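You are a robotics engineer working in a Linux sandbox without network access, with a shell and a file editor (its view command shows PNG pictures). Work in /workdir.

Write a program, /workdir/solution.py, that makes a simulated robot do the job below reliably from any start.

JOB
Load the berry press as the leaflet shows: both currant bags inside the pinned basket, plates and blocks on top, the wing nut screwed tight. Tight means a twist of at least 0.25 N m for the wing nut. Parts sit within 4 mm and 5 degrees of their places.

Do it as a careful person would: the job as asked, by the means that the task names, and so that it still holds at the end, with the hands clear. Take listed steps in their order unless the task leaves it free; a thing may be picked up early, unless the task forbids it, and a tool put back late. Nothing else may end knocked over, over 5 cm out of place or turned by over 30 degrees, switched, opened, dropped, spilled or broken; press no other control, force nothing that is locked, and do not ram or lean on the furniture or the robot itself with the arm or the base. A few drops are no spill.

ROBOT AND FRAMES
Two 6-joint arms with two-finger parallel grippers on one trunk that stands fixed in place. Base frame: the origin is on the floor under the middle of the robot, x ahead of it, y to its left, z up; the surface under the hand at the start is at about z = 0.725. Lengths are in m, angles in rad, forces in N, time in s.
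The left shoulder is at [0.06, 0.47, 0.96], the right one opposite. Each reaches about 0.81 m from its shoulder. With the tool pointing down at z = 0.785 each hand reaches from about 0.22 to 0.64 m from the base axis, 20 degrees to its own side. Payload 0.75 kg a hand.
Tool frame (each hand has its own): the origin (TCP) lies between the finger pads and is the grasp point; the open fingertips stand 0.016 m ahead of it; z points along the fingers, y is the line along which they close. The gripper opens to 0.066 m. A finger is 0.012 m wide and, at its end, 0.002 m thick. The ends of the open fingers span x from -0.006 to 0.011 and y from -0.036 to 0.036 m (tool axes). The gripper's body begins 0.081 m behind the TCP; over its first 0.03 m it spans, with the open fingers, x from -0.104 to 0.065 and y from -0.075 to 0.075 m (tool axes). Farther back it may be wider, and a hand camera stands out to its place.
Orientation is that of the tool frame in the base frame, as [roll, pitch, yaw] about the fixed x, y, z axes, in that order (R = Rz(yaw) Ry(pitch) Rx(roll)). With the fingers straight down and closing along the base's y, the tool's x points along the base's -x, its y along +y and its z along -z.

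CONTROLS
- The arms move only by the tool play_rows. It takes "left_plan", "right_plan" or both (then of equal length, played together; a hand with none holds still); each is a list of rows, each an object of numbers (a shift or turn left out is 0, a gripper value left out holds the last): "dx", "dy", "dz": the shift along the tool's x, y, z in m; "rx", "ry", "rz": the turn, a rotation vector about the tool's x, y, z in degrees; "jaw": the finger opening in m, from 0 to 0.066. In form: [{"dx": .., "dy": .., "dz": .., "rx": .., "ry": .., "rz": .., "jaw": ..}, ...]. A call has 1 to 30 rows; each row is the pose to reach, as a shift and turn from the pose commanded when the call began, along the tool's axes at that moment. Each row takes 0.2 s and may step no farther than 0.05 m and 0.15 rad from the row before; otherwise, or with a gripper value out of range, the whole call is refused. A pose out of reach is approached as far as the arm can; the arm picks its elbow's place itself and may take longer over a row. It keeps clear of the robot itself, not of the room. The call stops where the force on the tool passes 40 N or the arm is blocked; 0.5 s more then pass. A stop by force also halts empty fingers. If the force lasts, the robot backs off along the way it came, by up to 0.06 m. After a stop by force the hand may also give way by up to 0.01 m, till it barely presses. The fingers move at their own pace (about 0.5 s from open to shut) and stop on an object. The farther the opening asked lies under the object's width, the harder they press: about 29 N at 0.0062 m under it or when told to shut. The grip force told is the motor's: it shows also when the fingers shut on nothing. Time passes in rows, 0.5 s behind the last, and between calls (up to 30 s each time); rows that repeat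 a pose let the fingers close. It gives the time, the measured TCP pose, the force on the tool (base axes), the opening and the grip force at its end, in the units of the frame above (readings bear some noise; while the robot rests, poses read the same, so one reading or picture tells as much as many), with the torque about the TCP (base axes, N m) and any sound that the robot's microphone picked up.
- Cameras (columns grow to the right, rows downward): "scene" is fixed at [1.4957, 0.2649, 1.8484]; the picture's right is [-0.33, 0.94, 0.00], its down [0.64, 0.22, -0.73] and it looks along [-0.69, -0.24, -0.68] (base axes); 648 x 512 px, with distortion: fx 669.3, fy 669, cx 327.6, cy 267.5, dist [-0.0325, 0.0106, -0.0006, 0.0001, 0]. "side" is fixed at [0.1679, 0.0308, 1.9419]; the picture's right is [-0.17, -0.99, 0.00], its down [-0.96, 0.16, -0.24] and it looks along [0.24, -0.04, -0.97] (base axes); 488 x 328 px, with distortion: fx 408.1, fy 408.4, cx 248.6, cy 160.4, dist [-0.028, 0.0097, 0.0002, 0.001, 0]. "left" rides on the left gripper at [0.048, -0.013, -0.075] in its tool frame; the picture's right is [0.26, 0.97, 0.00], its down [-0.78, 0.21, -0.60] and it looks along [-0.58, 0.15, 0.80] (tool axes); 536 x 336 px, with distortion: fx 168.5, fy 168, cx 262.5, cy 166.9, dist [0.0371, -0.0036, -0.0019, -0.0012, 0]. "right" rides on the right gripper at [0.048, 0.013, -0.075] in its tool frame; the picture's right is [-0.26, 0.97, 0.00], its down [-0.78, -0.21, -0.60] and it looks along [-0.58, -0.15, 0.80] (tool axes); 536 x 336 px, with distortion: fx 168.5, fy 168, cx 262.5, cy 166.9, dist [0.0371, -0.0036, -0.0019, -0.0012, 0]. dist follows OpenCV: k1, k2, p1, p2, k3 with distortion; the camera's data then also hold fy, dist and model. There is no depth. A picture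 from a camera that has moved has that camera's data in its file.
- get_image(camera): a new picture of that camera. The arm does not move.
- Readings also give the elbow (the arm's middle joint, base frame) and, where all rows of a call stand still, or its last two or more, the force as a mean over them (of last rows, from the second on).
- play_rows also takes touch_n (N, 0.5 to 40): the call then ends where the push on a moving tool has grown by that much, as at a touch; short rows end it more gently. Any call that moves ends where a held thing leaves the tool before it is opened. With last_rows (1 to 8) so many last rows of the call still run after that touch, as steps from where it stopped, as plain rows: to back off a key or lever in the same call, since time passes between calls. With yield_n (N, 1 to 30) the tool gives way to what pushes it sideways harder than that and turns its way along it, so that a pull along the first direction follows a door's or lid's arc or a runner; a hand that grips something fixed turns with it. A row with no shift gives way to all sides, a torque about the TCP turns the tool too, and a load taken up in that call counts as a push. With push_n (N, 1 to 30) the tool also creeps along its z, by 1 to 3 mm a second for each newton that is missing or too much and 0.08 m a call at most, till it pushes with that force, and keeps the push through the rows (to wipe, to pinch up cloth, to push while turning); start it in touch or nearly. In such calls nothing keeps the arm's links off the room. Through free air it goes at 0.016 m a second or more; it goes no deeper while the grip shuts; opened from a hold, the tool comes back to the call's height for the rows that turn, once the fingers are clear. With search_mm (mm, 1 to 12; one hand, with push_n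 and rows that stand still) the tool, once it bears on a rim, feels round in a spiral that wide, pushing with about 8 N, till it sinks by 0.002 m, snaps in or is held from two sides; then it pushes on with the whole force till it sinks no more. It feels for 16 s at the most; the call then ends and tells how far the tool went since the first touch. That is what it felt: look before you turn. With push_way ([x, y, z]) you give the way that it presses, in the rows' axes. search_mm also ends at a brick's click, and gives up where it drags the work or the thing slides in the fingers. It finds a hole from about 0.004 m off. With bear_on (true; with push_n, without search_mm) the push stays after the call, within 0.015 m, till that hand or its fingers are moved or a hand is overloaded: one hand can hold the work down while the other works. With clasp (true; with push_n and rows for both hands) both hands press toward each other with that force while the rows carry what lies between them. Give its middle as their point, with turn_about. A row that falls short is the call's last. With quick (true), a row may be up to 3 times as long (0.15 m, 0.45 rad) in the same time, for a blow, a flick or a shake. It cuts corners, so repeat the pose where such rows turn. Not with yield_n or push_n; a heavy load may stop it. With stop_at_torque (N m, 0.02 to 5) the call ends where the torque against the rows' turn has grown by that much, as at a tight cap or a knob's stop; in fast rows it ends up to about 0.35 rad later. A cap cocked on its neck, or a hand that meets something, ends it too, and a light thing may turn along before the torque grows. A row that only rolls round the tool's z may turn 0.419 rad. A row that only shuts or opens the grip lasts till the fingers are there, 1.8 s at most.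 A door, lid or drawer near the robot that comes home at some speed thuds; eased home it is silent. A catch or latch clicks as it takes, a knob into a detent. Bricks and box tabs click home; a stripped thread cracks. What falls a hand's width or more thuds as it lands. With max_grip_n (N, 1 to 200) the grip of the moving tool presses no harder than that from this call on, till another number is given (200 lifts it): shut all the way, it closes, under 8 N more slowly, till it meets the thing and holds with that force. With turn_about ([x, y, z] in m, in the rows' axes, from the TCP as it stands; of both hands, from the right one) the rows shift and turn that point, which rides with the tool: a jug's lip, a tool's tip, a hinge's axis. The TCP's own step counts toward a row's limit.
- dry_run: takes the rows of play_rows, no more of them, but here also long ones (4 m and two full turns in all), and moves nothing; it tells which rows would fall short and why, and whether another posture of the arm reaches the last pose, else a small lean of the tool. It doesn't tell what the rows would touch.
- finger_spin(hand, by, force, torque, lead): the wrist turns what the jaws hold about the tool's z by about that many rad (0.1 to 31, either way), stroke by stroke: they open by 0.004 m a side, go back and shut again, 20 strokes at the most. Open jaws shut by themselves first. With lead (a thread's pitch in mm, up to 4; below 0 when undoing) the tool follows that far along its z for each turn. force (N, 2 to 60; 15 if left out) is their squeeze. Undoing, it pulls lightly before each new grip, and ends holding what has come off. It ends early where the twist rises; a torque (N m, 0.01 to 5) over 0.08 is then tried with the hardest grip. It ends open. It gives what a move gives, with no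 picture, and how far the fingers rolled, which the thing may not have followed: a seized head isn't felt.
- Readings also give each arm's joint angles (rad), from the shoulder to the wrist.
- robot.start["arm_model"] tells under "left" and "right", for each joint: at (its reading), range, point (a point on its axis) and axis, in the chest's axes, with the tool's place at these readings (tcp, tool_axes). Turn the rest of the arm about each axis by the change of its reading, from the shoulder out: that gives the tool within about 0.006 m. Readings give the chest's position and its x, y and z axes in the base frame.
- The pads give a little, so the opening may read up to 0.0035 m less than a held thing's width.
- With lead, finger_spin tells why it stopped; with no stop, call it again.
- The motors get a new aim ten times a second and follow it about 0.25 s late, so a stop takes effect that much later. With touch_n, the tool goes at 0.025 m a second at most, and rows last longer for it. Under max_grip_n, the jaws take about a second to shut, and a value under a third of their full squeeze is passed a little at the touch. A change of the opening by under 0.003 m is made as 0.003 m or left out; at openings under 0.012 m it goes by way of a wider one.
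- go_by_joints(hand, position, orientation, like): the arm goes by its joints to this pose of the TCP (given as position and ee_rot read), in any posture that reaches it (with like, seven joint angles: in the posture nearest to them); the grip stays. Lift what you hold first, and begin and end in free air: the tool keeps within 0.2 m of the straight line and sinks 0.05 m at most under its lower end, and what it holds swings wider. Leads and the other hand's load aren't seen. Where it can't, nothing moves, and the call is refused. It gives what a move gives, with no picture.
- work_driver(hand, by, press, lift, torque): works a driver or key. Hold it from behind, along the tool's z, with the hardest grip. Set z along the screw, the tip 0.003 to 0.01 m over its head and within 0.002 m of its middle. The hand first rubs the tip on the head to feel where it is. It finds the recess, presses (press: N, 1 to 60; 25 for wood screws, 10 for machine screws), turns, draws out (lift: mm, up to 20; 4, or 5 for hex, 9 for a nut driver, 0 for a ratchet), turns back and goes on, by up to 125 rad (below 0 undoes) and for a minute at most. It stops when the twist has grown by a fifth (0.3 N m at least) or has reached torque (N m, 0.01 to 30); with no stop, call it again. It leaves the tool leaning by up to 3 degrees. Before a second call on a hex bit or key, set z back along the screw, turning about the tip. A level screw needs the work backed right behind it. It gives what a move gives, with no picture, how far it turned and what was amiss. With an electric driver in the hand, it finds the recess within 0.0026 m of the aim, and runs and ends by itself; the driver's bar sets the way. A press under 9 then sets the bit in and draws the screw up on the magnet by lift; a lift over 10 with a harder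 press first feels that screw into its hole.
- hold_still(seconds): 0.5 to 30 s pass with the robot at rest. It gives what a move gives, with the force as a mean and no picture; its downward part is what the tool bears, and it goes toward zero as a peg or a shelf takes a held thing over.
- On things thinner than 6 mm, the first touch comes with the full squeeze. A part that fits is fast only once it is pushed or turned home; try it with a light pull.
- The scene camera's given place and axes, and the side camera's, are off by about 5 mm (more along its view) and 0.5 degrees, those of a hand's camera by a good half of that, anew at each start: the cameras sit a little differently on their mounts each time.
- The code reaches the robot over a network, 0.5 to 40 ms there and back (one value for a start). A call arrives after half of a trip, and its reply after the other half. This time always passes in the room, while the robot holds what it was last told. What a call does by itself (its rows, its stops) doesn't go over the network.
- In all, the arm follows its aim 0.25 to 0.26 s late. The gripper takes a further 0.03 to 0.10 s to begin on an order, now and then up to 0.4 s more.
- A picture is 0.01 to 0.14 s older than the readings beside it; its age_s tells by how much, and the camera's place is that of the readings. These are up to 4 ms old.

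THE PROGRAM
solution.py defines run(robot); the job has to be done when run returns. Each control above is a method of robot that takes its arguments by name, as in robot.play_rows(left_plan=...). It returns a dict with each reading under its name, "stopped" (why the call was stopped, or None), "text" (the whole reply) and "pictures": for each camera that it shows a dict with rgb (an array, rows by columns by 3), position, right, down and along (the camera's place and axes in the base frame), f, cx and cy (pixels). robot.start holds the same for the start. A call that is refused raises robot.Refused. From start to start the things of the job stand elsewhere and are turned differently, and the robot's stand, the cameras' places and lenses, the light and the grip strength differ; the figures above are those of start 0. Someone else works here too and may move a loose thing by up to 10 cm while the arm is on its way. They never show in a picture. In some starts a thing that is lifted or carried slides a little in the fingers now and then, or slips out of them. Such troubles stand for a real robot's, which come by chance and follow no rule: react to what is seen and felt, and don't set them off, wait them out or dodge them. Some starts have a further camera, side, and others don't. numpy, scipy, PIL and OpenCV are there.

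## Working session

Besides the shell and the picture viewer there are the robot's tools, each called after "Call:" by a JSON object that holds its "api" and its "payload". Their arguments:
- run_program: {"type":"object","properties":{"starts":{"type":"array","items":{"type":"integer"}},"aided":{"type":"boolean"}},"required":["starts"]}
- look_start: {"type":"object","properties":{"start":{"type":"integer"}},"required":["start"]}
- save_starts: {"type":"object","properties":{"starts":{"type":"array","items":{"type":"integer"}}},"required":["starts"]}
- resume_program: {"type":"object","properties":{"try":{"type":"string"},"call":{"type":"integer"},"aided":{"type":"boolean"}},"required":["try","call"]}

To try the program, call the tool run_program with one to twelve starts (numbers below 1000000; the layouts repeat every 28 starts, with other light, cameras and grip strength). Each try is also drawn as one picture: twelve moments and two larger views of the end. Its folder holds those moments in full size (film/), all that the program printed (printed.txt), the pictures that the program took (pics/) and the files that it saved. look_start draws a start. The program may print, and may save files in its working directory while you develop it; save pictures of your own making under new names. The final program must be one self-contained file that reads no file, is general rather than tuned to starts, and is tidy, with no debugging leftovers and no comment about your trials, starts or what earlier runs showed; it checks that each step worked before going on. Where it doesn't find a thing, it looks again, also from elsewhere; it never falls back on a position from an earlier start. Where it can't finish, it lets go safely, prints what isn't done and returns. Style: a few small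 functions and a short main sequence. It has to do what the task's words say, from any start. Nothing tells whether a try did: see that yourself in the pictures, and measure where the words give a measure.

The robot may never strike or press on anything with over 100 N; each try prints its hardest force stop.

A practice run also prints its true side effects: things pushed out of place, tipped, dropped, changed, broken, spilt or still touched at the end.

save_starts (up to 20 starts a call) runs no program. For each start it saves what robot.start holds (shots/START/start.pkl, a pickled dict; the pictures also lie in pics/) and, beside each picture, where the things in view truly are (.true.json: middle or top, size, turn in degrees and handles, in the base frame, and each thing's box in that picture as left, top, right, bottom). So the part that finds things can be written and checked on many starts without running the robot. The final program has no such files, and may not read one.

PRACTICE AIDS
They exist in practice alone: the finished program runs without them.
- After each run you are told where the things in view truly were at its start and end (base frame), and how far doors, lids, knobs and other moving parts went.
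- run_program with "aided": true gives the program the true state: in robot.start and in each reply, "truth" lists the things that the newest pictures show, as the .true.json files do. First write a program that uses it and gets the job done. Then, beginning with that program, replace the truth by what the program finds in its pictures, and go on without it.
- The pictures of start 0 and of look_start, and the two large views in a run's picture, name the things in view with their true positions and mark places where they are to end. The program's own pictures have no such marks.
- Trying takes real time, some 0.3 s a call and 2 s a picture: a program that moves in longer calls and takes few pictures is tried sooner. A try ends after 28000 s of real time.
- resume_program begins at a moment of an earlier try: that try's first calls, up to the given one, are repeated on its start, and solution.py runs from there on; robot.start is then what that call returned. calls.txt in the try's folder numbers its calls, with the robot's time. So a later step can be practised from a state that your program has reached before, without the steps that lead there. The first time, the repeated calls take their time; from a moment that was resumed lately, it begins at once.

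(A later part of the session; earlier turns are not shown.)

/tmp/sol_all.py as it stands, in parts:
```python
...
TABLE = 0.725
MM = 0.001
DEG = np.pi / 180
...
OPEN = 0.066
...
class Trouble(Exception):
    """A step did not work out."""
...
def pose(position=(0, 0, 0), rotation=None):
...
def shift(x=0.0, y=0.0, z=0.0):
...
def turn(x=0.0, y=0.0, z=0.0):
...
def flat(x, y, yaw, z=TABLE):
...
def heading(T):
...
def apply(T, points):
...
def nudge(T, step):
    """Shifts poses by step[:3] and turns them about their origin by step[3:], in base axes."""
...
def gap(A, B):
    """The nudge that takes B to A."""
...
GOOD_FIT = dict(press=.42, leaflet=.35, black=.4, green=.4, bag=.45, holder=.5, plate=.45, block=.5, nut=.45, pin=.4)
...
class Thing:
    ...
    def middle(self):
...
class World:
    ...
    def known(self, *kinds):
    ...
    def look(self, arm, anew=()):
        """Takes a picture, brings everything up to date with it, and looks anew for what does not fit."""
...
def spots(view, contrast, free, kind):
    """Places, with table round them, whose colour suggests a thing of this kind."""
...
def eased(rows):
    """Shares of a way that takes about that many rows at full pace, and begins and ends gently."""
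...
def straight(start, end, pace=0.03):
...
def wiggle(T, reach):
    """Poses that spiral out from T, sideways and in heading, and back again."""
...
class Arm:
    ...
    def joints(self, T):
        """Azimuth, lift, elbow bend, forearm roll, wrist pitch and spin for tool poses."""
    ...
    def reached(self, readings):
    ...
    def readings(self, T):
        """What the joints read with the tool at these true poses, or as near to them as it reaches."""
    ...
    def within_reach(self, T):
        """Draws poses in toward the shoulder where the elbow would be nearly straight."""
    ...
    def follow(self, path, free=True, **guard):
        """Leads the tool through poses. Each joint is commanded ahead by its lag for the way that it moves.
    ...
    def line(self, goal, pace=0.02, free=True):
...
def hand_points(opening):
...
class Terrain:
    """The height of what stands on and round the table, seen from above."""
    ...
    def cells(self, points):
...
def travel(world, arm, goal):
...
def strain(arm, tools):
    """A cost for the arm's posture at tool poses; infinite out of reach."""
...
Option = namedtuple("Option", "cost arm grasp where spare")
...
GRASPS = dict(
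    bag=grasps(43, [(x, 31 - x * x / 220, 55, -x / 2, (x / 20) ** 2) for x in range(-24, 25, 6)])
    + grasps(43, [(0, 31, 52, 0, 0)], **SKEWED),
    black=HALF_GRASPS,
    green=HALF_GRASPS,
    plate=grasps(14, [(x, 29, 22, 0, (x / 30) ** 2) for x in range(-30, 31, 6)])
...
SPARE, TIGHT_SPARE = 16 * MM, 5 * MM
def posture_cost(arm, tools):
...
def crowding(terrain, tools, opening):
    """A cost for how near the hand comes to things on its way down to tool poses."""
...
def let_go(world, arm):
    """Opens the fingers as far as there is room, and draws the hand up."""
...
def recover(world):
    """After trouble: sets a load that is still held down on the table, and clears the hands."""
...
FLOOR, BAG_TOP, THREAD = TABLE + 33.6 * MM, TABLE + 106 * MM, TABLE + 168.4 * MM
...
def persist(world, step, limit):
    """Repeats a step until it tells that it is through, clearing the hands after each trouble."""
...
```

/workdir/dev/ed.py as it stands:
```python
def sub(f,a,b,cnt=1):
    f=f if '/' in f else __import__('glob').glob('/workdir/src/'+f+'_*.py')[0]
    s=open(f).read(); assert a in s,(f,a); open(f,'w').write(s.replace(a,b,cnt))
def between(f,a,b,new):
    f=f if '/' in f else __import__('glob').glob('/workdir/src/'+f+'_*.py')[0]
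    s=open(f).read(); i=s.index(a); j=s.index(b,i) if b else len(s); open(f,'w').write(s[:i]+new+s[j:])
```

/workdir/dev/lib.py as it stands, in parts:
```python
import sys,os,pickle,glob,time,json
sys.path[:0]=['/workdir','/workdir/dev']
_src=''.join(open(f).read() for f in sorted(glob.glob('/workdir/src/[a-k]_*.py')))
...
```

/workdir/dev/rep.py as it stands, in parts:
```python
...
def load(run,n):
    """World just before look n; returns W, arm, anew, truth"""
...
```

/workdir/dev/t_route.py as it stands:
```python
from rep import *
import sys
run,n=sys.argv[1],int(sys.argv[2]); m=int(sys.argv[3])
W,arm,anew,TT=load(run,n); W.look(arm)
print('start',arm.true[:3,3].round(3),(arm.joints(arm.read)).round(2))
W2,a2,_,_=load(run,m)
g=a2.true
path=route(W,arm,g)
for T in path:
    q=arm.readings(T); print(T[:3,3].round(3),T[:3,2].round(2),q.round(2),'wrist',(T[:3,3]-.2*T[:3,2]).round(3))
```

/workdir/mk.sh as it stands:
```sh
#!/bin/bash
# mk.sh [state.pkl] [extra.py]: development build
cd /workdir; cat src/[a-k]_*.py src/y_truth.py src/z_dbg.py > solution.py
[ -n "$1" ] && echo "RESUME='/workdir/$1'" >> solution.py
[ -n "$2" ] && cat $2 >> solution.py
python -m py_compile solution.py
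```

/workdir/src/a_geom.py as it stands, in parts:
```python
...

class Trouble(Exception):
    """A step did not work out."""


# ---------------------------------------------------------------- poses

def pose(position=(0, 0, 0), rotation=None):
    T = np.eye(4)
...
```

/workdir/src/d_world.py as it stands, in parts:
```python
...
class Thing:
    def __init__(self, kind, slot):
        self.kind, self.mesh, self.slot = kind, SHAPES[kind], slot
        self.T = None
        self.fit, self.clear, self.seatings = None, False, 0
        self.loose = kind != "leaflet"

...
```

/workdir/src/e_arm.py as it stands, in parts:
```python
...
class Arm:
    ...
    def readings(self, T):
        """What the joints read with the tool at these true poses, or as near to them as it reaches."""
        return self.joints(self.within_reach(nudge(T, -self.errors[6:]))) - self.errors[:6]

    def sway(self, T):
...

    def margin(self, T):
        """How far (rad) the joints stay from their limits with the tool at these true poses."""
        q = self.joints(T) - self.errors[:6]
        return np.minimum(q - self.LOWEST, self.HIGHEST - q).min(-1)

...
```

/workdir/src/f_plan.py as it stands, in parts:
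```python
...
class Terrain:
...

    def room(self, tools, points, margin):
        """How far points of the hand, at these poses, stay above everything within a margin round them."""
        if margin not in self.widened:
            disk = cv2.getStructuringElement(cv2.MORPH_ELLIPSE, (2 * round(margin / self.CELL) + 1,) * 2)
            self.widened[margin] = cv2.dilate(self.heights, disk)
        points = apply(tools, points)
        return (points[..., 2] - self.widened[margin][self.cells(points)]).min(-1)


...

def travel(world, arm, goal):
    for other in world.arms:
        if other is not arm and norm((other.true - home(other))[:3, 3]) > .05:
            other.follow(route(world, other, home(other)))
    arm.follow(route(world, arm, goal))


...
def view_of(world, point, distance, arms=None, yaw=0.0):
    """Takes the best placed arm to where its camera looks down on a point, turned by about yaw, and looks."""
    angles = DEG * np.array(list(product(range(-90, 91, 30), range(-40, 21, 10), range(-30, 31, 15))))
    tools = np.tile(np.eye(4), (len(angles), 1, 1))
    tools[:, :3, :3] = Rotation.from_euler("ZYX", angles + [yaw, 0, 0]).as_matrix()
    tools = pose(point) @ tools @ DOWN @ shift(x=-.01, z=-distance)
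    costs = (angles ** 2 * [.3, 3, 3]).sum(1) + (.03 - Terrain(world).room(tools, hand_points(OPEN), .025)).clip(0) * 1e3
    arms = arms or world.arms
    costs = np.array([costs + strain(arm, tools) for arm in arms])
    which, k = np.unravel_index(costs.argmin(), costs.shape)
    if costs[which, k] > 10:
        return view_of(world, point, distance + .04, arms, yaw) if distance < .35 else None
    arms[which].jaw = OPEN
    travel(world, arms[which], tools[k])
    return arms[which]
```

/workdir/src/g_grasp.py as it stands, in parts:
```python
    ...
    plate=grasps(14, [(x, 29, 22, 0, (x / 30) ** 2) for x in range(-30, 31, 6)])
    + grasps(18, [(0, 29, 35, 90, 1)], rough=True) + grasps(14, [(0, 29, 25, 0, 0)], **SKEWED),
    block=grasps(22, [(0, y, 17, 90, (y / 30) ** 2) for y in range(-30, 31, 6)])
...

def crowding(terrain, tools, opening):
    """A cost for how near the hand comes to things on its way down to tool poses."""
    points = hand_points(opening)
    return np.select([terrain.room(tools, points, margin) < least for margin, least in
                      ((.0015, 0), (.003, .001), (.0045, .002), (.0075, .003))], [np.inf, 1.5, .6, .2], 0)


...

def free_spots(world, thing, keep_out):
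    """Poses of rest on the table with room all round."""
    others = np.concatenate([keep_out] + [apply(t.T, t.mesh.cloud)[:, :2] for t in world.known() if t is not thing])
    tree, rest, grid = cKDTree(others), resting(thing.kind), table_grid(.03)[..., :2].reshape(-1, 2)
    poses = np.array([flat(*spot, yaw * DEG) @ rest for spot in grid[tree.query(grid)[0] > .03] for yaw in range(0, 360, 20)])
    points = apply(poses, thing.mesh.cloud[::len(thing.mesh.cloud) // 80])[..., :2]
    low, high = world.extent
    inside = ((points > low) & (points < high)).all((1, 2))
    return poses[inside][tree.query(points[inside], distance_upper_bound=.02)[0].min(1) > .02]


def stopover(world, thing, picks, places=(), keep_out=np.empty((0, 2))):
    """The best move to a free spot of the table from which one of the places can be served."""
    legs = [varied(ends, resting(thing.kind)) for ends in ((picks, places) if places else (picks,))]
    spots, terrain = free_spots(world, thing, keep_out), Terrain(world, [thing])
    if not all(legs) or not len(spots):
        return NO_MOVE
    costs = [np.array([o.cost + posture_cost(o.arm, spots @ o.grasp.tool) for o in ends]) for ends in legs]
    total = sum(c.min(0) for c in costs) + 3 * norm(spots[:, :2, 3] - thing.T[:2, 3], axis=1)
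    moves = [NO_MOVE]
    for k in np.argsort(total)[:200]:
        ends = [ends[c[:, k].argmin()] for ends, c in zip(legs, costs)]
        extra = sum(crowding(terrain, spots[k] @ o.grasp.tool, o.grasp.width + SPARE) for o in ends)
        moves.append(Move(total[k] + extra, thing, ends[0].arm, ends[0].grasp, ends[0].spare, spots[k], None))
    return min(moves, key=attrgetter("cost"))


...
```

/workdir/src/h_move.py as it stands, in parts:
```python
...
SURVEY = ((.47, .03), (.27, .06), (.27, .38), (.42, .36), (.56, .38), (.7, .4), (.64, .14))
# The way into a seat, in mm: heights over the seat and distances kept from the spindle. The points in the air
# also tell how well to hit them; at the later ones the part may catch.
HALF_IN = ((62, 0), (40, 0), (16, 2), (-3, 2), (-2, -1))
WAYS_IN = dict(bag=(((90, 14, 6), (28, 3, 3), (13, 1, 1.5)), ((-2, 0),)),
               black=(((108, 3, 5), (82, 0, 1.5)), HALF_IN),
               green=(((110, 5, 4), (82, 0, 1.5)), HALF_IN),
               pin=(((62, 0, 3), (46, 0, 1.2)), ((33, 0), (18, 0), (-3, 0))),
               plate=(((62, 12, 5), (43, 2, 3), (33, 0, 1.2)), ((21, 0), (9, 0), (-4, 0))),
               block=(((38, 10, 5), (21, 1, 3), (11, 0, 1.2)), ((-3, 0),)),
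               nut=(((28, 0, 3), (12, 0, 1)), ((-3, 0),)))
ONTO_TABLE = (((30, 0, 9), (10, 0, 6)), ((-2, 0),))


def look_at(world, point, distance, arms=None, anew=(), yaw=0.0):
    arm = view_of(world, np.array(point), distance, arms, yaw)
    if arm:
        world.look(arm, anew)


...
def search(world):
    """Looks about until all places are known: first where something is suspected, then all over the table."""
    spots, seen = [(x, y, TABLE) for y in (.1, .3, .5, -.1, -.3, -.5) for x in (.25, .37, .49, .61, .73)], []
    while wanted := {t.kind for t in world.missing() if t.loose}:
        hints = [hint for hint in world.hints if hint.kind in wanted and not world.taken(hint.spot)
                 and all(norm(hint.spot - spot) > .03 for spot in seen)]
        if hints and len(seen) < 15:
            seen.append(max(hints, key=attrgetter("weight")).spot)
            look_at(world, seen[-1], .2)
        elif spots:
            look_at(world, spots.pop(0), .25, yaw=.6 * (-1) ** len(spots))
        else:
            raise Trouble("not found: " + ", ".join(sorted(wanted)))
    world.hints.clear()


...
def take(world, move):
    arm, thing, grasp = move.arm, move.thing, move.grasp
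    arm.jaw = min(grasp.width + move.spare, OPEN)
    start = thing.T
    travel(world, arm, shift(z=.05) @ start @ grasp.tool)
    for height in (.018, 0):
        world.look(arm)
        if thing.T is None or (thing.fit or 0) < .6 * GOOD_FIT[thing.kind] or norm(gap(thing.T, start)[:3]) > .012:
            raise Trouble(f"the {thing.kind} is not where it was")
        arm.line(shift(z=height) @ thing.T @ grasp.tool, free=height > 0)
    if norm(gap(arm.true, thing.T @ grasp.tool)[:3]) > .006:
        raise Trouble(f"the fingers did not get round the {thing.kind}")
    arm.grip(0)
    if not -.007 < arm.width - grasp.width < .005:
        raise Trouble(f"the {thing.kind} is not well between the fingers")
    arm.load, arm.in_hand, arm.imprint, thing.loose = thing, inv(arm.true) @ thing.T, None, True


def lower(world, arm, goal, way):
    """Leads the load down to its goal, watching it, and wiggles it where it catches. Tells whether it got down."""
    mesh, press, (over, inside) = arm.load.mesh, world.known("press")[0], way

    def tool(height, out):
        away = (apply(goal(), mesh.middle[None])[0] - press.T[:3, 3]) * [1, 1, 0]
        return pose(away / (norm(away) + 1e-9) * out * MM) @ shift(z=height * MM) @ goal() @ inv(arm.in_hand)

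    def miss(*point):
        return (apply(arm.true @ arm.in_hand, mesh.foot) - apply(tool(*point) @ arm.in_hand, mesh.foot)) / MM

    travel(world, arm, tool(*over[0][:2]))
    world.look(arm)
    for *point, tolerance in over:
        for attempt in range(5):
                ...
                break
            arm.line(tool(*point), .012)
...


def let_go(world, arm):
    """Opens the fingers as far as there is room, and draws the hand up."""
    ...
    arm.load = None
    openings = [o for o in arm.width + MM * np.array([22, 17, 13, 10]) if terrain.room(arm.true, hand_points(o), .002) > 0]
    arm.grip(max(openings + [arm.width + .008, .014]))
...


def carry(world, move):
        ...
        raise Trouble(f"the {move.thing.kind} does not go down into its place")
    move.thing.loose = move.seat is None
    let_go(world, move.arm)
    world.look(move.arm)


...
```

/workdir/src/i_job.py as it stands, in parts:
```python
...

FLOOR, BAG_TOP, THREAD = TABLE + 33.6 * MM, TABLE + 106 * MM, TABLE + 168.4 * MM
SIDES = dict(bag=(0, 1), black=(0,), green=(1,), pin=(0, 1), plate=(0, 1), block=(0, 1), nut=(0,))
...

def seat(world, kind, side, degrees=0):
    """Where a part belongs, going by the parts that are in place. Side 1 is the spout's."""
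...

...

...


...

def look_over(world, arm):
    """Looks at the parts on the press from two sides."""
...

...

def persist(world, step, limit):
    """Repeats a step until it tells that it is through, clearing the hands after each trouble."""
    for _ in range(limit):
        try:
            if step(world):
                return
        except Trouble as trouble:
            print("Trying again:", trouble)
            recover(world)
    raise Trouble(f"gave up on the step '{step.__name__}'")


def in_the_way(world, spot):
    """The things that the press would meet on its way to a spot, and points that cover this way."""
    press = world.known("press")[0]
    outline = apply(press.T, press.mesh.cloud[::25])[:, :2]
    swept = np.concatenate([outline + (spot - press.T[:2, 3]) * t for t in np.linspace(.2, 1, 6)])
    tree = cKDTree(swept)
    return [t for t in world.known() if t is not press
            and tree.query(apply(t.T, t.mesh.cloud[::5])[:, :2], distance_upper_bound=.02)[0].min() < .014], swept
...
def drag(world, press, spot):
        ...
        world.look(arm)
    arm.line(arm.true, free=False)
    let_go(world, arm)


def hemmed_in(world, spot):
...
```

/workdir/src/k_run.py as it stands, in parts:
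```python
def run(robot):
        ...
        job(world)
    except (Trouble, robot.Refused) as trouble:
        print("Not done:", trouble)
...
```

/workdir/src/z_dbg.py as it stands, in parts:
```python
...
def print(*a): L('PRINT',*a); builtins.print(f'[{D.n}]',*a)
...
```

```bash
cd /workdir; cp -r src /tmp/src_021; cat > /tmp/e.py <<'E'
import sys; sys.path.insert(0,'/workdir/dev')
from ed import *
sub('a','''class Trouble(Exception):
    """A step did not work out."""
''','''class Trouble(Exception):
    """A step did not work out, and may be tried again."""


class Failure(Exception):
    """The job cannot be finished."""
''')
sub('d','''        self.fit, self.clear, self.seatings = None, False, 0
''','''        self.fit, self.clear, self.seatings, self.mishaps = None, False, 0, []
''')
sub('e','''        return self.joints(self.within_reach(nudge(T, -self.errors[6:]))) - self.errors[:6]
''','''        q = self.joints(self.within_reach(nudge(T, -self.errors[6:]))) - self.errors[:6]
        q[..., 4] = np.minimum(q[..., 4], self.HIGHEST[4] + .03)
        return q
''')
sub('e','''    def margin(self, T):''','''    def forearm(self, T):
        """Points along the underside of the forearm for tool poses."""
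        azimuth, lift, bend = np.moveaxis(self.joints(T)[..., None, :3], -1, 0)
        way = np.stack([np.cos(bend - lift) * np.cos(azimuth), np.cos(bend - lift) * np.sin(azimuth), np.sin(lift - bend)], -1)
        return apply(T, np.array([[0, 0, -self.hand]])) - way * np.linspace(.04, .2, 7)[:, None] - [0, 0, .04]

    def margin(self, T):''')
between('f','''    def room(self, tools, points, margin):''','''def travel(''','''    def room(self, points, margin):
        """How far sets of points stay above everything within a margin round them."""
        if margin not in self.widened:
            disk = cv2.getStructuringElement(cv2.MORPH_ELLIPSE, (2 * round(margin / self.CELL) + 1,) * 2)
            self.widened[margin] = cv2.dilate(self.heights, disk)
        return (points[..., 2] - self.widened[margin][self.cells(points)]).min(-1)


def route(world, arm, goal):
    """Tool poses that lead to the goal: straight up, across no higher than need be, and straight down."""
    start, terrain = arm.true, Terrain(world, [arm.load])
    points = [hand_points(arm.jaw), hand_points(arm.width)] + ([apply(arm.in_hand, arm.load.mesh.cloud)] if arm.load else [])
    a, b = arm.readings(np.array([start, goal]))
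    shares = np.r_[0, eased(max(np.abs(b - a).max() / .11, norm((goal - start)[:3, 3]) / .035))]
    across, k = np.array([arm.reached(a + (b - a) * t) for t in shares]), np.arange(len(shares))
    for _ in range(3):
        room = np.minimum(terrain.room(apply(across, np.concatenate(points)), .025) - .02,
                          terrain.room(arm.forearm(across), .04))
        need = np.minimum(-room, TABLE + .36 - across[:, 2, 3])
        across[:, 2, 3] += (need - .002 * (k - k[:, None]) ** 2).max(1).clip(0)
        across = np.array([arm.reached(q) for q in arm.readings(across)])
    return straight(start, across[0]) + list(across[1:]) + straight(across[-1], goal)


''')
sub('f','Terrain(world).room(tools, hand_points(OPEN), .025)','Terrain(world).room(apply(tools, hand_points(OPEN)), .025)')
between('g','def crowding(','def free_spots','''def crowding(terrain, arm, tools, opening):
    """A cost for how near the arm comes to things on its way down to tool poses."""
    points = apply(tools, hand_points(opening))
    return np.select([terrain.room(arm.forearm(tools), .035) < 0]
                     + [terrain.room(points, margin * MM) < least * MM for margin, least in ((1.5, 0), (3, 1), (4.5, 2), (7.5, 3))],
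                     [np.inf, np.inf, 1.5, .6, .2], 0)


def distrust(thing, tools):
    """A cost for grasps that are like those which went wrong with this thing."""
    return sum(np.exp(-((tools - tool) ** 2 * [4, 4, 4, 4000]).sum((1, 2))) for tool in thing.mishaps)


def options(world, thing, poses, taking, usable=None):
    """The ways to take a thing from these poses, or to seat it at them; the cheapest first."""
    terrain, found = Terrain(world, [thing]), []
    usable = [g for g in usable or GRASPS[thing.kind] if taking or not g.rough]
    for width, group in groupby(usable, attrgetter("width")):
        group = list(group)
        holds = np.array([g.tool for g in group])
        for T, arm, spare in product(poses, world.arms, (SPARE, SPARE / 2) if taking else (TIGHT_SPARE,)):
            tools = T @ holds
            costs = posture_cost(arm, tools) + strain(arm, shift(z=.04) @ tools) + .8 * (spare == SPARE / 2)
            costs += taking * distrust(thing, holds)
            within = np.flatnonzero(costs < np.inf)
            costs[within] += crowding(terrain, arm, tools[within], width + spare)
            found += [Option(cost + g.cost / 2, arm, g, T, spare) for cost, g in zip(costs, group) if cost < np.inf]
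    return sorted(found, key=attrgetter("cost"))


''')
sub('g','crowding(terrain, spots[k]','crowding(terrain, o.arm, spots[k]')
sub('g','(0, 29, 35, 90, 1)','(0, 29, 32.5, 90, 1)')
sub('h','terrain.room(arm.true, hand_points(o), .002)','terrain.room(apply(arm.true, hand_points(o)), .002)')
between('h','# The way into a seat','def look_at','''# The way into a seat, in mm: heights over the seat and distances kept from the spindle. The points in the air
# tell how well to hit them; at those inside the part may catch; trim is how well it should stand in the end.
Way = namedtuple("Way", "over inside trim")
HALF_IN = ((62, 0), (40, 0), (16, 2), (-3, 2), (-2, -1))
WAYS_IN = dict(bag=Way(((90, 14, 6), (28, 3, 3), (13, 1, 1.5)), ((-2, 0),), 2),
               black=Way(((108, 3, 5), (82, 0, 1.5)), HALF_IN, 2),
               green=Way(((110, 5, 4), (82, 0, 1.5)), HALF_IN, 2),
               pin=Way(((62, 0, 3), (46, 0, 1.2)), ((33, 0), (18, 0), (-3, 0)), np.inf),
               plate=Way(((62, 12, 5), (43, 2, 3), (33, 0, 1.2)), ((21, 0), (9, 0), (-4, 0)), 1.2),
               block=Way(((38, 10, 5), (21, 1, 3), (11, 0, 1.2)), ((-3, 0),), 1),
               nut=Way(((28, 0, 3), (12, 0, 1)), ((-3, 0),), np.inf))
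ONTO_TABLE = Way(((30, 0, 9), (10, 0, 6)), ((-2, 0),), np.inf)


''')
sub('h','''    spots, seen = [(x, y, TABLE) for y in (.1, .3, .5, -.1, -.3, -.5) for x in (.25, .37, .49, .61, .73)], []
''','''    spots, seen = [(x + more, y + more, TABLE) for more in (0, .06) for y in (.1, .3, .5, -.1, -.3, -.5)
                   for x in (.25, .37, .49, .61, .73)], []
''')
sub('h','raise Trouble("not found: "','raise Failure("not found: "')
sub('h','''(thing.fit or 0) < .6 * GOOD_FIT[thing.kind] or norm(gap(thing.T, start)[:3]) > .012:
            raise Trouble(f"the {thing.kind} is not where it was")
        arm.line(shift(z=height) @ thing.T @ grasp.tool, free=height > 0)
''','''norm(gap(thing.T, start)[:3]) > .012 or thing.loose and (thing.fit or 0) < .55 * GOOD_FIT[thing.kind]:
            raise Trouble(f"the {thing.kind} is not where it was")
        arm.line(shift(z=height) @ thing.T @ grasp.tool, free=height > 0)
''')
sub('h','''    start = thing.T
''','''    start = thing.T
    thing.mishaps.append(grasp.tool)  # Until the move has come to a good end.
''')
sub('h','if not -.007 < arm.width - grasp.width < .005:','if not -.007 < arm.width - grasp.width < .005 + .007 * grasp.rough:')
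between('h','''    mesh, press, (over, inside) =''','''def let_go''','''    mesh, press = arm.load.mesh, world.known("press")[0]

    def tool(height, out):
        away = (apply(goal(), mesh.middle[None])[0] - press.T[:3, 3]) * [1, 1, 0]
        return pose(away / (norm(away) + 1e-9) * out * MM) @ shift(z=height * MM) @ goal() @ inv(arm.in_hand)

    def miss(*point):
        return (apply(arm.true @ arm.in_hand, mesh.foot) - apply(tool(*point) @ arm.in_hand, mesh.foot)) / MM

    def steer(height, out, tolerance):
        for attempt in range(5):
            if norm(miss(height, out) * [1, 1, .3 * (height > 0)], axis=1).max() < tolerance * (1 + attempt / 4):
                break
            arm.line(tool(height, out), .012, free=height > 0)
            world.look(arm)

    travel(world, arm, tool(*way.over[0][:2]))
    world.look(arm)
    for point in way.over:
        steer(*point)
    for height, out in way.inside:
        for reach in (0, 1.5, 2.5, 3.5)[:3 + (height > 0)]:
            arm.follow(straight(arm.true, tool(height, out), .01) + wiggle(tool(height, out), reach), free=False)
            world.look(arm)
            if miss(max(height, 0), out)[:, 2].max() < 4 + (height > 0):
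                break
        else:
            return miss(0, 0)[:, 2].mean() < 6
    steer(-1, 0, way.trim)
    return True


''')
sub('h','''    move.thing.loose = move.seat is None
''','''    move.thing.loose = move.seat is None
    move.thing.mishaps.pop()
''')
between('i','def seat(','def look_over','''def place(world, kind, side):
    """Where a part belongs on the press. Side 1 is the spout's."""
    x, z = dict(pin=(77, 91.3), plate=(0, 106), block=(21, 133.6), nut=(0, 168.4)).get(kind, (0, 33.6))
    press = world.known("press")[0].T
    return flat(*press[:2, 3], heading(press) + side * np.pi) @ shift(x * MM, 0, z * MM)


def seat(world, kind, side, degrees=0):
    """Where to bring a part: as near to its place as the parts that are in allow."""
    placed, T, sign = world.placed, place(world, kind, side), 1 - 2 * side

    def point(name, x=0, y=0, z=0):
        return apply(placed[name].T, MM * np.array([[x, y, z]]))[0]

    if kind == "pin":
        T[:2, 3] = (point(("black", 0), 77 * sign, z=84) + 2 * point(("green", 1), -77 * sign, z=98))[:2] / 3
    elif kind == "plate":
        T[:2, 3] = (T[:2, 3] + point((("black", 0), ("green", 1))[side], z=90)[:2]) / 2
    elif kind == "block":
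        a, b = point(("plate", 0), 21 * sign, 29, 27.6), point(("plate", 1), -21 * sign, 29, 27.6)
        x, _, z = apply(inv(T), (a + b)[None] / 2)[0]
        T = flat(*(T @ shift(x / 2))[:2, 3], np.arctan2(b[0] - a[0], a[1] - b[1]), T[2, 3] + z)
    return T @ turn(z=degrees * DEG)


def badly_seated(world, kind, side):
    thing, goal = world.placed[kind, side], place(world, kind, side)
    marks = thing.mesh.middle[None] if kind in ("pin", "nut") else thing.mesh.foot
    misses = [apply(thing.T, marks) - apply(goal @ turn(z=angle), marks) for angle in (0, np.pi)]
    miss = min(misses, key=norm)
    return norm(miss.mean(0)) > (3.5 + 1.5 * (kind == "pin")) * MM or norm(miss, axis=1).max() > 6.5 * MM


''')
sub('i','FLOOR, BAG_TOP, THREAD = TABLE + 33.6 * MM, TABLE + 106 * MM, TABLE + 168.4 * MM','FLOOR, THREAD = TABLE + 33.6 * MM, TABLE + 168.4 * MM')
between('i','def persist(','def in_the_way','''def persist(world, step, limit):
    """Repeats a step until it tells that it is through, clearing the hands after each trouble."""
    troubles = 0
    for _ in range(limit):
        try:
            if troubles:
                recover(world)
            if step(world):
                return
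            troubles = 0
        except Trouble as trouble:
            troubles += 1
            if troubles > 7:
                raise Failure(trouble)
            print("Trying again:", trouble)
    raise Failure(f"the step '{step.__name__}' does not come to an end")


''')
sub('k','except (Trouble, robot.Refused) as trouble:','except (Failure, Trouble, robot.Refused) as trouble:')
sub('i','''    arm.line(arm.true, free=False)
    let_go(world, arm)
''','''    arm.line(arm.true, free=False)
    press.mishaps.pop()
    let_go(world, arm)
''')
E
python /tmp/e.py; cat dev/t_seq.py dev/t_plan.py; ./py dev/t_route.py 021_start118 123 269 | cut -c1-100
```

```text
from t_plan import *
def go(s):
    W=make(s); out=[]; press=W.things[0]; t0=time.time()
    for _ in range(6):
        spot=best_spot(W)
        there=norm(spot-press.T[:2,3])<.02
        bl,sw=in_the_way(W,spot); bl=([] if there else bl)+hemmed_in(W,spot); sw=np.r_[sw, spot + 1.3 * (sw[-len(sw) // 6:] - spot)]
        if there and not bl: break
        if bl:
            m=stopover(W,bl[0],options(W,bl[0],[bl[0].T],True),keep_out=sw); out.append(f'aside-{bl[0].kind}:{m.cost:.1f}')
            if m.thing is None: break
            m.thing.T=m.where
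        else: out.append(f'drag{(spot-press.T[:2,3])*100//1}->{spot}'); press.T=shift(*spot-press.T[:2,3])@press.T
    for kind in SIDES:
        for _ in SIDES[kind]:
            for k in range(4):
                free=seats(W,kind,[s for s in SIDES[kind] if (kind,s) not in W.placed])
                m=min((plan(W,t,free) for t in W.known(kind) if t not in W.placed.values()),key=lambda m:m.cost)
                if m.thing is None:
                    t=[t for t in W.known(kind) if t not in W.placed.values()][0]; out.append(f'FAIL-{kind}@{t.middle[:2]}'); t.T=free[0](); W.placed[kind,free[0].args[2]]=t; break
                out.append(f"{kind[:3] if m.seat else kind[:3].upper()}{m.arm.name[0]}{m.cost:.1f}"); m.thing.T=m.where
                if m.seat: W.placed[kind,m.seat.args[2]]=m.thing; break
            else: out.append('LOOP'); print(s,*out,flush=True); return
    print(s,*out,f'{time.time()-t0:.0f}s',flush=True)
if __name__=='__main__':
  for s in sys.argv[1:]: go(int(s))
from lib import *
class Fake: pass
rb=Fake(); rb.start=pickle.load(open('runs/014_start0/survey.pkl','rb'))[1]
def make(s):
    W=World(rb,[Arm(rb,h) for h in('left','right')])
    for k,T in layout(s): [t for t in W.missing() if t.kind==k][0].T=T
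    pts=np.concatenate([apply(t.T,t.mesh.cloud) for t in W.known() if t.kind!='leaflet'])[:,:2]; W.extent=pts.min(0),pts.max(0)
    return W
def say(o): 
    t=o.where@o.grasp.tool
    return f"{o.arm.name[0]}{o.cost:.1f}{'r' if o.grasp.rough else ''}"
if __name__=='__main__':
  for s in range(28):
    W=make(s); out=[]
    for t in W.known(*GRASPS):
        o=options(W,t,[t.T],True)
        if not o or o[0].cost>1.2: out.append(f"{t.kind}:{say(o[0]) if o else 'NONE'}@{t.middle[:2]}")
    if out: print(s,*out)
start [0.42 0.21 0.77] [-0.52  0.33  0.8  -0.25  1.69 -0.3 ]
[0.42 0.21 0.77] [-0.59  0.1  -0.8 ] [-0.52  0.33  0.8  -0.25  1.69 -0.3 ] wrist [0.54 0.19 0.93]
[0.42 0.21 0.77] [-0.59  0.1  -0.8 ] [-0.52  0.33  0.8  -0.25  1.69 -0.3 ] wrist [0.54 0.19 0.93]
[0.42 0.21 0.77] [-0.58  0.11 -0.8 ] [-0.52  0.33  0.8  -0.24  1.69 -0.31] wrist [0.54 0.19 0.93]
[0.42 0.2  0.77] [-0.55  0.14 -0.82] [-0.54  0.36  0.81 -0.21  1.68 -0.34] wrist [0.54 0.18 0.94]
[0.43 0.2  0.79] [-0.5   0.17 -0.85] [-0.57  0.4   0.81 -0.17  1.68 -0.38] wrist [0.53 0.16 0.96]
[0.43 0.19 0.81] [-0.42  0.21 -0.88] [-0.61  0.44  0.8  -0.1   1.67 -0.43] wrist [0.51 0.15 0.98]
[0.43 0.18 0.82] [-0.31  0.26 -0.91] [-0.66  0.47  0.79 -0.03  1.64 -0.49] wrist [0.5  0.12 1.01]
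[0.44 0.16 0.84] [-0.18  0.29 -0.94] [-0.72  0.5   0.78  0.06  1.61 -0.56] wrist [0.48 0.1  1.02]
[0.45 0.14 0.85] [-0.03  0.3  -0.95] [-0.78  0.52  0.77  0.16  1.55 -0.63] wrist [0.45 0.08 1.04]
[0.45 0.11 0.86] [ 0.12  0.29 -0.95] [-0.84  0.54  0.75  0.25  1.48 -0.7 ] wrist [0.42 0.05 1.05]
[0.45 0.08 0.88] [ 0.28  0.25 -0.93] [-0.91  0.55  0.75  0.35  1.4  -0.77] wrist [0.4  0.03 1.06]
[0.45 0.04 0.9 ] [ 0.42  0.18 -0.89] [-0.98  0.57  0.73  0.45  1.32 -0.84] wrist [0.36 0.01 1.08]
[0.44 0.01 0.92] [ 0.54  0.09 -0.84] [-1.05  0.58  0.73  0.54  1.24 -0.91] wrist [ 0.33 -0.01  1.09]
[ 0.43 -0.03  0.94] [ 0.63 -0.01 -0.78] [-1.11  0.6   0.72  0.62  1.16 -0.97] wrist [ 0.3  -0.03  1.
[ 0.41 -0.06  0.96] [ 0.69 -0.11 -0.72] [-1.17  0.61  0.72  0.69  1.08 -1.03] wrist [ 0.27 -0.04  1.
[ 0.39 -0.09  0.97] [ 0.72 -0.21 -0.66] [-1.21  0.62  0.73  0.75  1.01 -1.09] wrist [ 0.25 -0.04  1.
[ 0.37 -0.11  0.98] [ 0.74 -0.29 -0.61] [-1.25  0.62  0.75  0.82  0.94 -1.15] wrist [ 0.23 -0.05  1.
[ 0.36 -0.12  0.97] [ 0.74 -0.35 -0.58] [-1.28  0.62  0.78  0.87  0.88 -1.22] wrist [ 0.21 -0.05  1.
[ 0.35 -0.13  0.96] [ 0.74 -0.38 -0.55] [-1.3   0.61  0.81  0.93  0.83 -1.29] wrist [ 0.2  -0.06  1.
[ 0.35 -0.14  0.95] [ 0.74 -0.39 -0.55] [-1.31  0.59  0.84  0.98  0.79 -1.36] wrist [ 0.2  -0.06  1.
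[ 0.35 -0.14  0.94] [ 0.74 -0.39 -0.55] [-1.31  0.59  0.84  0.98  0.79 -1.36] wrist [ 0.2  -0.06  1.
[ 0.35 -0.14  0.94] [ 0.74 -0.39 -0.55] [-1.31  0.58  0.85  0.99  0.79 -1.37] wrist [ 0.2  -0.06  1.
```

```bash
cd /workdir; cat > /tmp/e.py <<'E'
import sys; sys.path.insert(0,'/workdir/dev')
from ed import *
sub('f','.025) - .02,','.025) - .028,')
sub('h','HALF_IN, 2)','HALF_IN, np.inf)',2)
sub('i','norm(miss, axis=1).max() > 6.5 * MM','norm(miss, axis=1).max() > (5.5 + (kind == "bag")) * MM')
E
python /tmp/e.py; nproc; for g in "0 1 2 3" "4 5 6 7" "8 9 10 11" "12 13 14 15" "16 17 18 19" "20 21 22 23" "24 25 26 27"; do ./py dev/t_seq.py $g > "/tmp/seq_${g// /_}" 2>&1 & done; wait; cat /tmp/seq_*_*_*_* | sort -n | cut -c1-230
```

```text
2
0 aside-green:0.1 aside-bag:0.5 drag[-14.   8.]->[ 0.43 -0.02] bagr2.2 bagr2.7 blal1.4 grel0.0 PINl2.8 pinl1.3 PINl3.1 pinl1.5 plar0.6 PLAr3.7 plar0.6 blor0.7 blor0.8 nutl0.3 53s
1 drag[-6.  4.]->[ 0.39 -0.04] bagr2.2 bagr2.6 blal0.9 grel0.0 pinl1.3 PINl5.4 pinl1.5 plar0.6 plar0.7 blor0.7 blor2.3 nutl0.3 32s
2 aside-block:0.6 drag[-20.   4.]->[ 0.37 -0.06] bagr2.2 BAGr4.7 bagr2.5 BLAl3.1 blal0.6 grel0.0 PINl2.9 pinl1.3 PINl3.7 pinl1.5 plar0.6 plar0.8 blor0.6 blor0.7 nutl0.3 56s
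3 drag[-8.  5.]->[0.39 0.  ] bagr2.2 BAGr5.6 bagr2.6 blal0.2 grel0.4 pinl1.5 pinl2.0 plar0.6 plar0.7 blor0.7 blor0.7 nutl0.1 24s
4 aside-green:0.1 drag[-17.  10.]->[0.39 0.  ] bagr2.2 BAGr3.6 bagr2.4 blal0.3 grel0.0 pinl1.4 pinl1.8 plar0.6 plar0.7 blor0.7 blor1.1 nutl0.1 39s
5 aside-block:0.6 drag[-7.  4.]->[ 0.39 -0.06] bagr2.2 bagr2.6 blal1.0 grel0.1 pinl1.5 pinl2.3 plar0.7 plar0.9 blor0.7 blor0.7 nutl0.4 39s
6 drag[-9.  5.]->[ 0.37 -0.06] bagr1.8 bagr2.6 BLAl1.9 blal0.1 grel0.5 pinl1.3 PINl3.1 pinl1.6 plar0.6 plar0.6 blor0.7 blor0.7 nutl0.3 37s
7 drag[-7.  1.]->[0.39 0.  ] bagr1.8 bagr2.7 blal0.0 grel0.4 pinl1.3 pinl1.7 plar0.6 PLAr3.0 plar0.6 blor0.7 blor0.8 nutl0.1 33s
8 drag[-10.   1.]->[ 0.43 -0.02] bagr1.8 bagr2.7 blal0.6 grel0.0 pinl1.3 PINl3.2 pinl1.5 plar0.6 plar0.7 blor0.7 blor0.8 nutl0.3 39s
9 aside-block:0.5 drag[-11.   2.]->[ 0.43 -0.02] bagr1.8 bagr3.0 blal0.6 grel0.0 pinl1.3 PINl3.2 pinl1.5 plar0.6 plar0.8 blor0.7 blol0.7 nutl0.3 40s
10 drag[-15.  -2.]->[0.39 0.  ] bagr1.8 BAGr4.2 bagr2.6 blal0.6 grel0.0 pinl1.3 pinl1.7 plar0.6 plar0.6 blor0.7 blor0.8 nutl0.3 25s
11 aside-block:0.6 drag[-15.   1.]->[0.39 0.  ] bagr2.0 bagr2.6 BLAl2.8 blal0.6 grel0.0 pinl1.5 PINl3.0 pinl1.5 plar0.6 plar0.7 blol0.7 blor0.7 nutl0.1 36s
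12 drag[-11.   1.]->[ 0.39 -0.02] bagr2.2 bagr2.7 blal0.3 grel0.0 PINl2.8 pinl1.3 PINl3.1 pinl1.5 plar0.6 plar0.7 blor0.7 blor0.7 nutl0.5 47s
13 drag[-7.  3.]->[0.39 0.  ] bagr2.2 bagr2.6 blal0.2 grel0.0 pinl2.1 PINl3.7 pinl1.5 plar0.7 plar0.7 blor0.7 blor0.8 nutl0.1 34s
14 aside-block:0.4 drag[-18.  -2.]->[0.39 0.  ] bagr2.2 bagr3.2 BLAl1.7 blal0.2 grel0.0 PINl2.8 pinl1.3 PINl3.0 pinl1.5 plar0.6 plar0.7 blor0.7 blor0.7 nutl0.1 50s
15 drag[-12.   1.]->[ 0.46 -0.06] bagr1.8 bagr1.8 blal0.8 grel2.4 pinl2.1 pinl2.9 plar0.6 PLAr3.1 plar0.6 blor0.7 blor0.7 nutl1.0 29s
16 aside-block:0.4 drag[-19.  -4.]->[0.39 0.  ] bagr2.2 bagr2.8 blal1.2 grel0.0 PINl2.8 pinl1.3 PINl5.4 pinl1.5 plar0.6 plar0.7 blol0.7 blor0.7 nutl0.1 55s
17 drag[-4.  6.]->[ 0.37 -0.04] bagr2.0 bagr2.7 blal0.3 grel0.0 pinl1.3 PINl4.3 pinl1.5 plar0.6 plar0.8 blor1.0 BLOr6.1 blor0.7 nutl0.6 39s
18 drag[-7.  7.]->[ 0.43 -0.02] BAGr3.0 bagr2.0 bagr3.3 blal0.8 grel0.0 PINl3.1 pinl1.3 PINl6.1 pinl1.5 plar0.6 PLAr4.9 plar0.7 blor0.7 blor1.0 nutl0.3 55s
19 aside-bag:0.5 aside-block:0.8 drag[-18.  -1.]->[0.39 0.  ] bagl1.9 bagr2.4 blal0.1 grel0.1 pinl1.7 PINl3.0 pinl1.5 plar0.6 plar0.7 blor0.7 blor1.0 nutl0.8 22s
20 drag[-12.   0.]->[0.39 0.  ] bagr2.6 bagr2.8 blal0.3 grel0.0 pinl2.1 PINl3.2 pinl1.5 plar0.6 plar0.7 blor0.7 blor0.8 nutl0.1 46s
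21 bagr2.2 bagr2.7 blal0.4 grel0.0 pinl0.3 PINl3.0 pinl1.5 plar0.7 plar1.4 blor0.7 BLOr3.6 blor0.7 nutl0.3 40s
22 drag[-8.  5.]->[ 0.37 -0.04] bagr2.2 bagr2.6 blal0.3 grel0.0 PINl2.8 pinl1.3 PINl3.3 pinl1.5 plar0.6 plar0.9 blor0.6 blor2.6 nutl0.2 43s
23 drag[-10.   2.]->[0.39 0.02] bagr2.2 bagr2.6 blal0.2 grel0.0 pinl1.3 PINl3.2 pinl1.5 plar0.6 PLAr2.0 plar0.7 blor0.7 BLOl2.8 blol0.7 nutl0.0 33s
24 drag[-11.  -4.]->[0.39 0.  ] bagr2.2 bagr2.6 blal1.4 grel0.0 PINl2.9 pinl1.3 PINl3.4 pinl1.5 plar0.7 plar1.5 blor0.8 blor0.8 nutl0.1 50s
25 drag[-5. -2.]->[0.39 0.  ] bagr2.2 BAGr4.3 bagr2.6 blal0.2 grel0.0 pinl1.3 PINl3.2 pinl1.5 plar0.6 plar0.9 blor0.7 blor0.9 nutl0.1 39s
26 drag[-11.   5.]->[0.39 0.  ] bagr1.8 BAGr5.5 bagl1.8 blal0.9 grel0.0 pinl1.6 pinl1.8 plar0.6 PLAr2.3 plar0.6 blor0.7 blor1.2 nutl0.1 40s
27 aside-black:0.2 aside-green:0.4 aside-block:0.6 drag[-5. 11.]->[ 0.37 -0.02] bagr1.8 BAGr4.1 bagr2.8 blal0.0 grel0.7 PINl2.8 pinl1.3 PINl3.0 pinl1.5 plar0.6 plar0.6 blor0.7 blor1.6 nutl0.1 38s
```

```bash
cd /workdir; ./mk.sh
```

```text
(no output)
```

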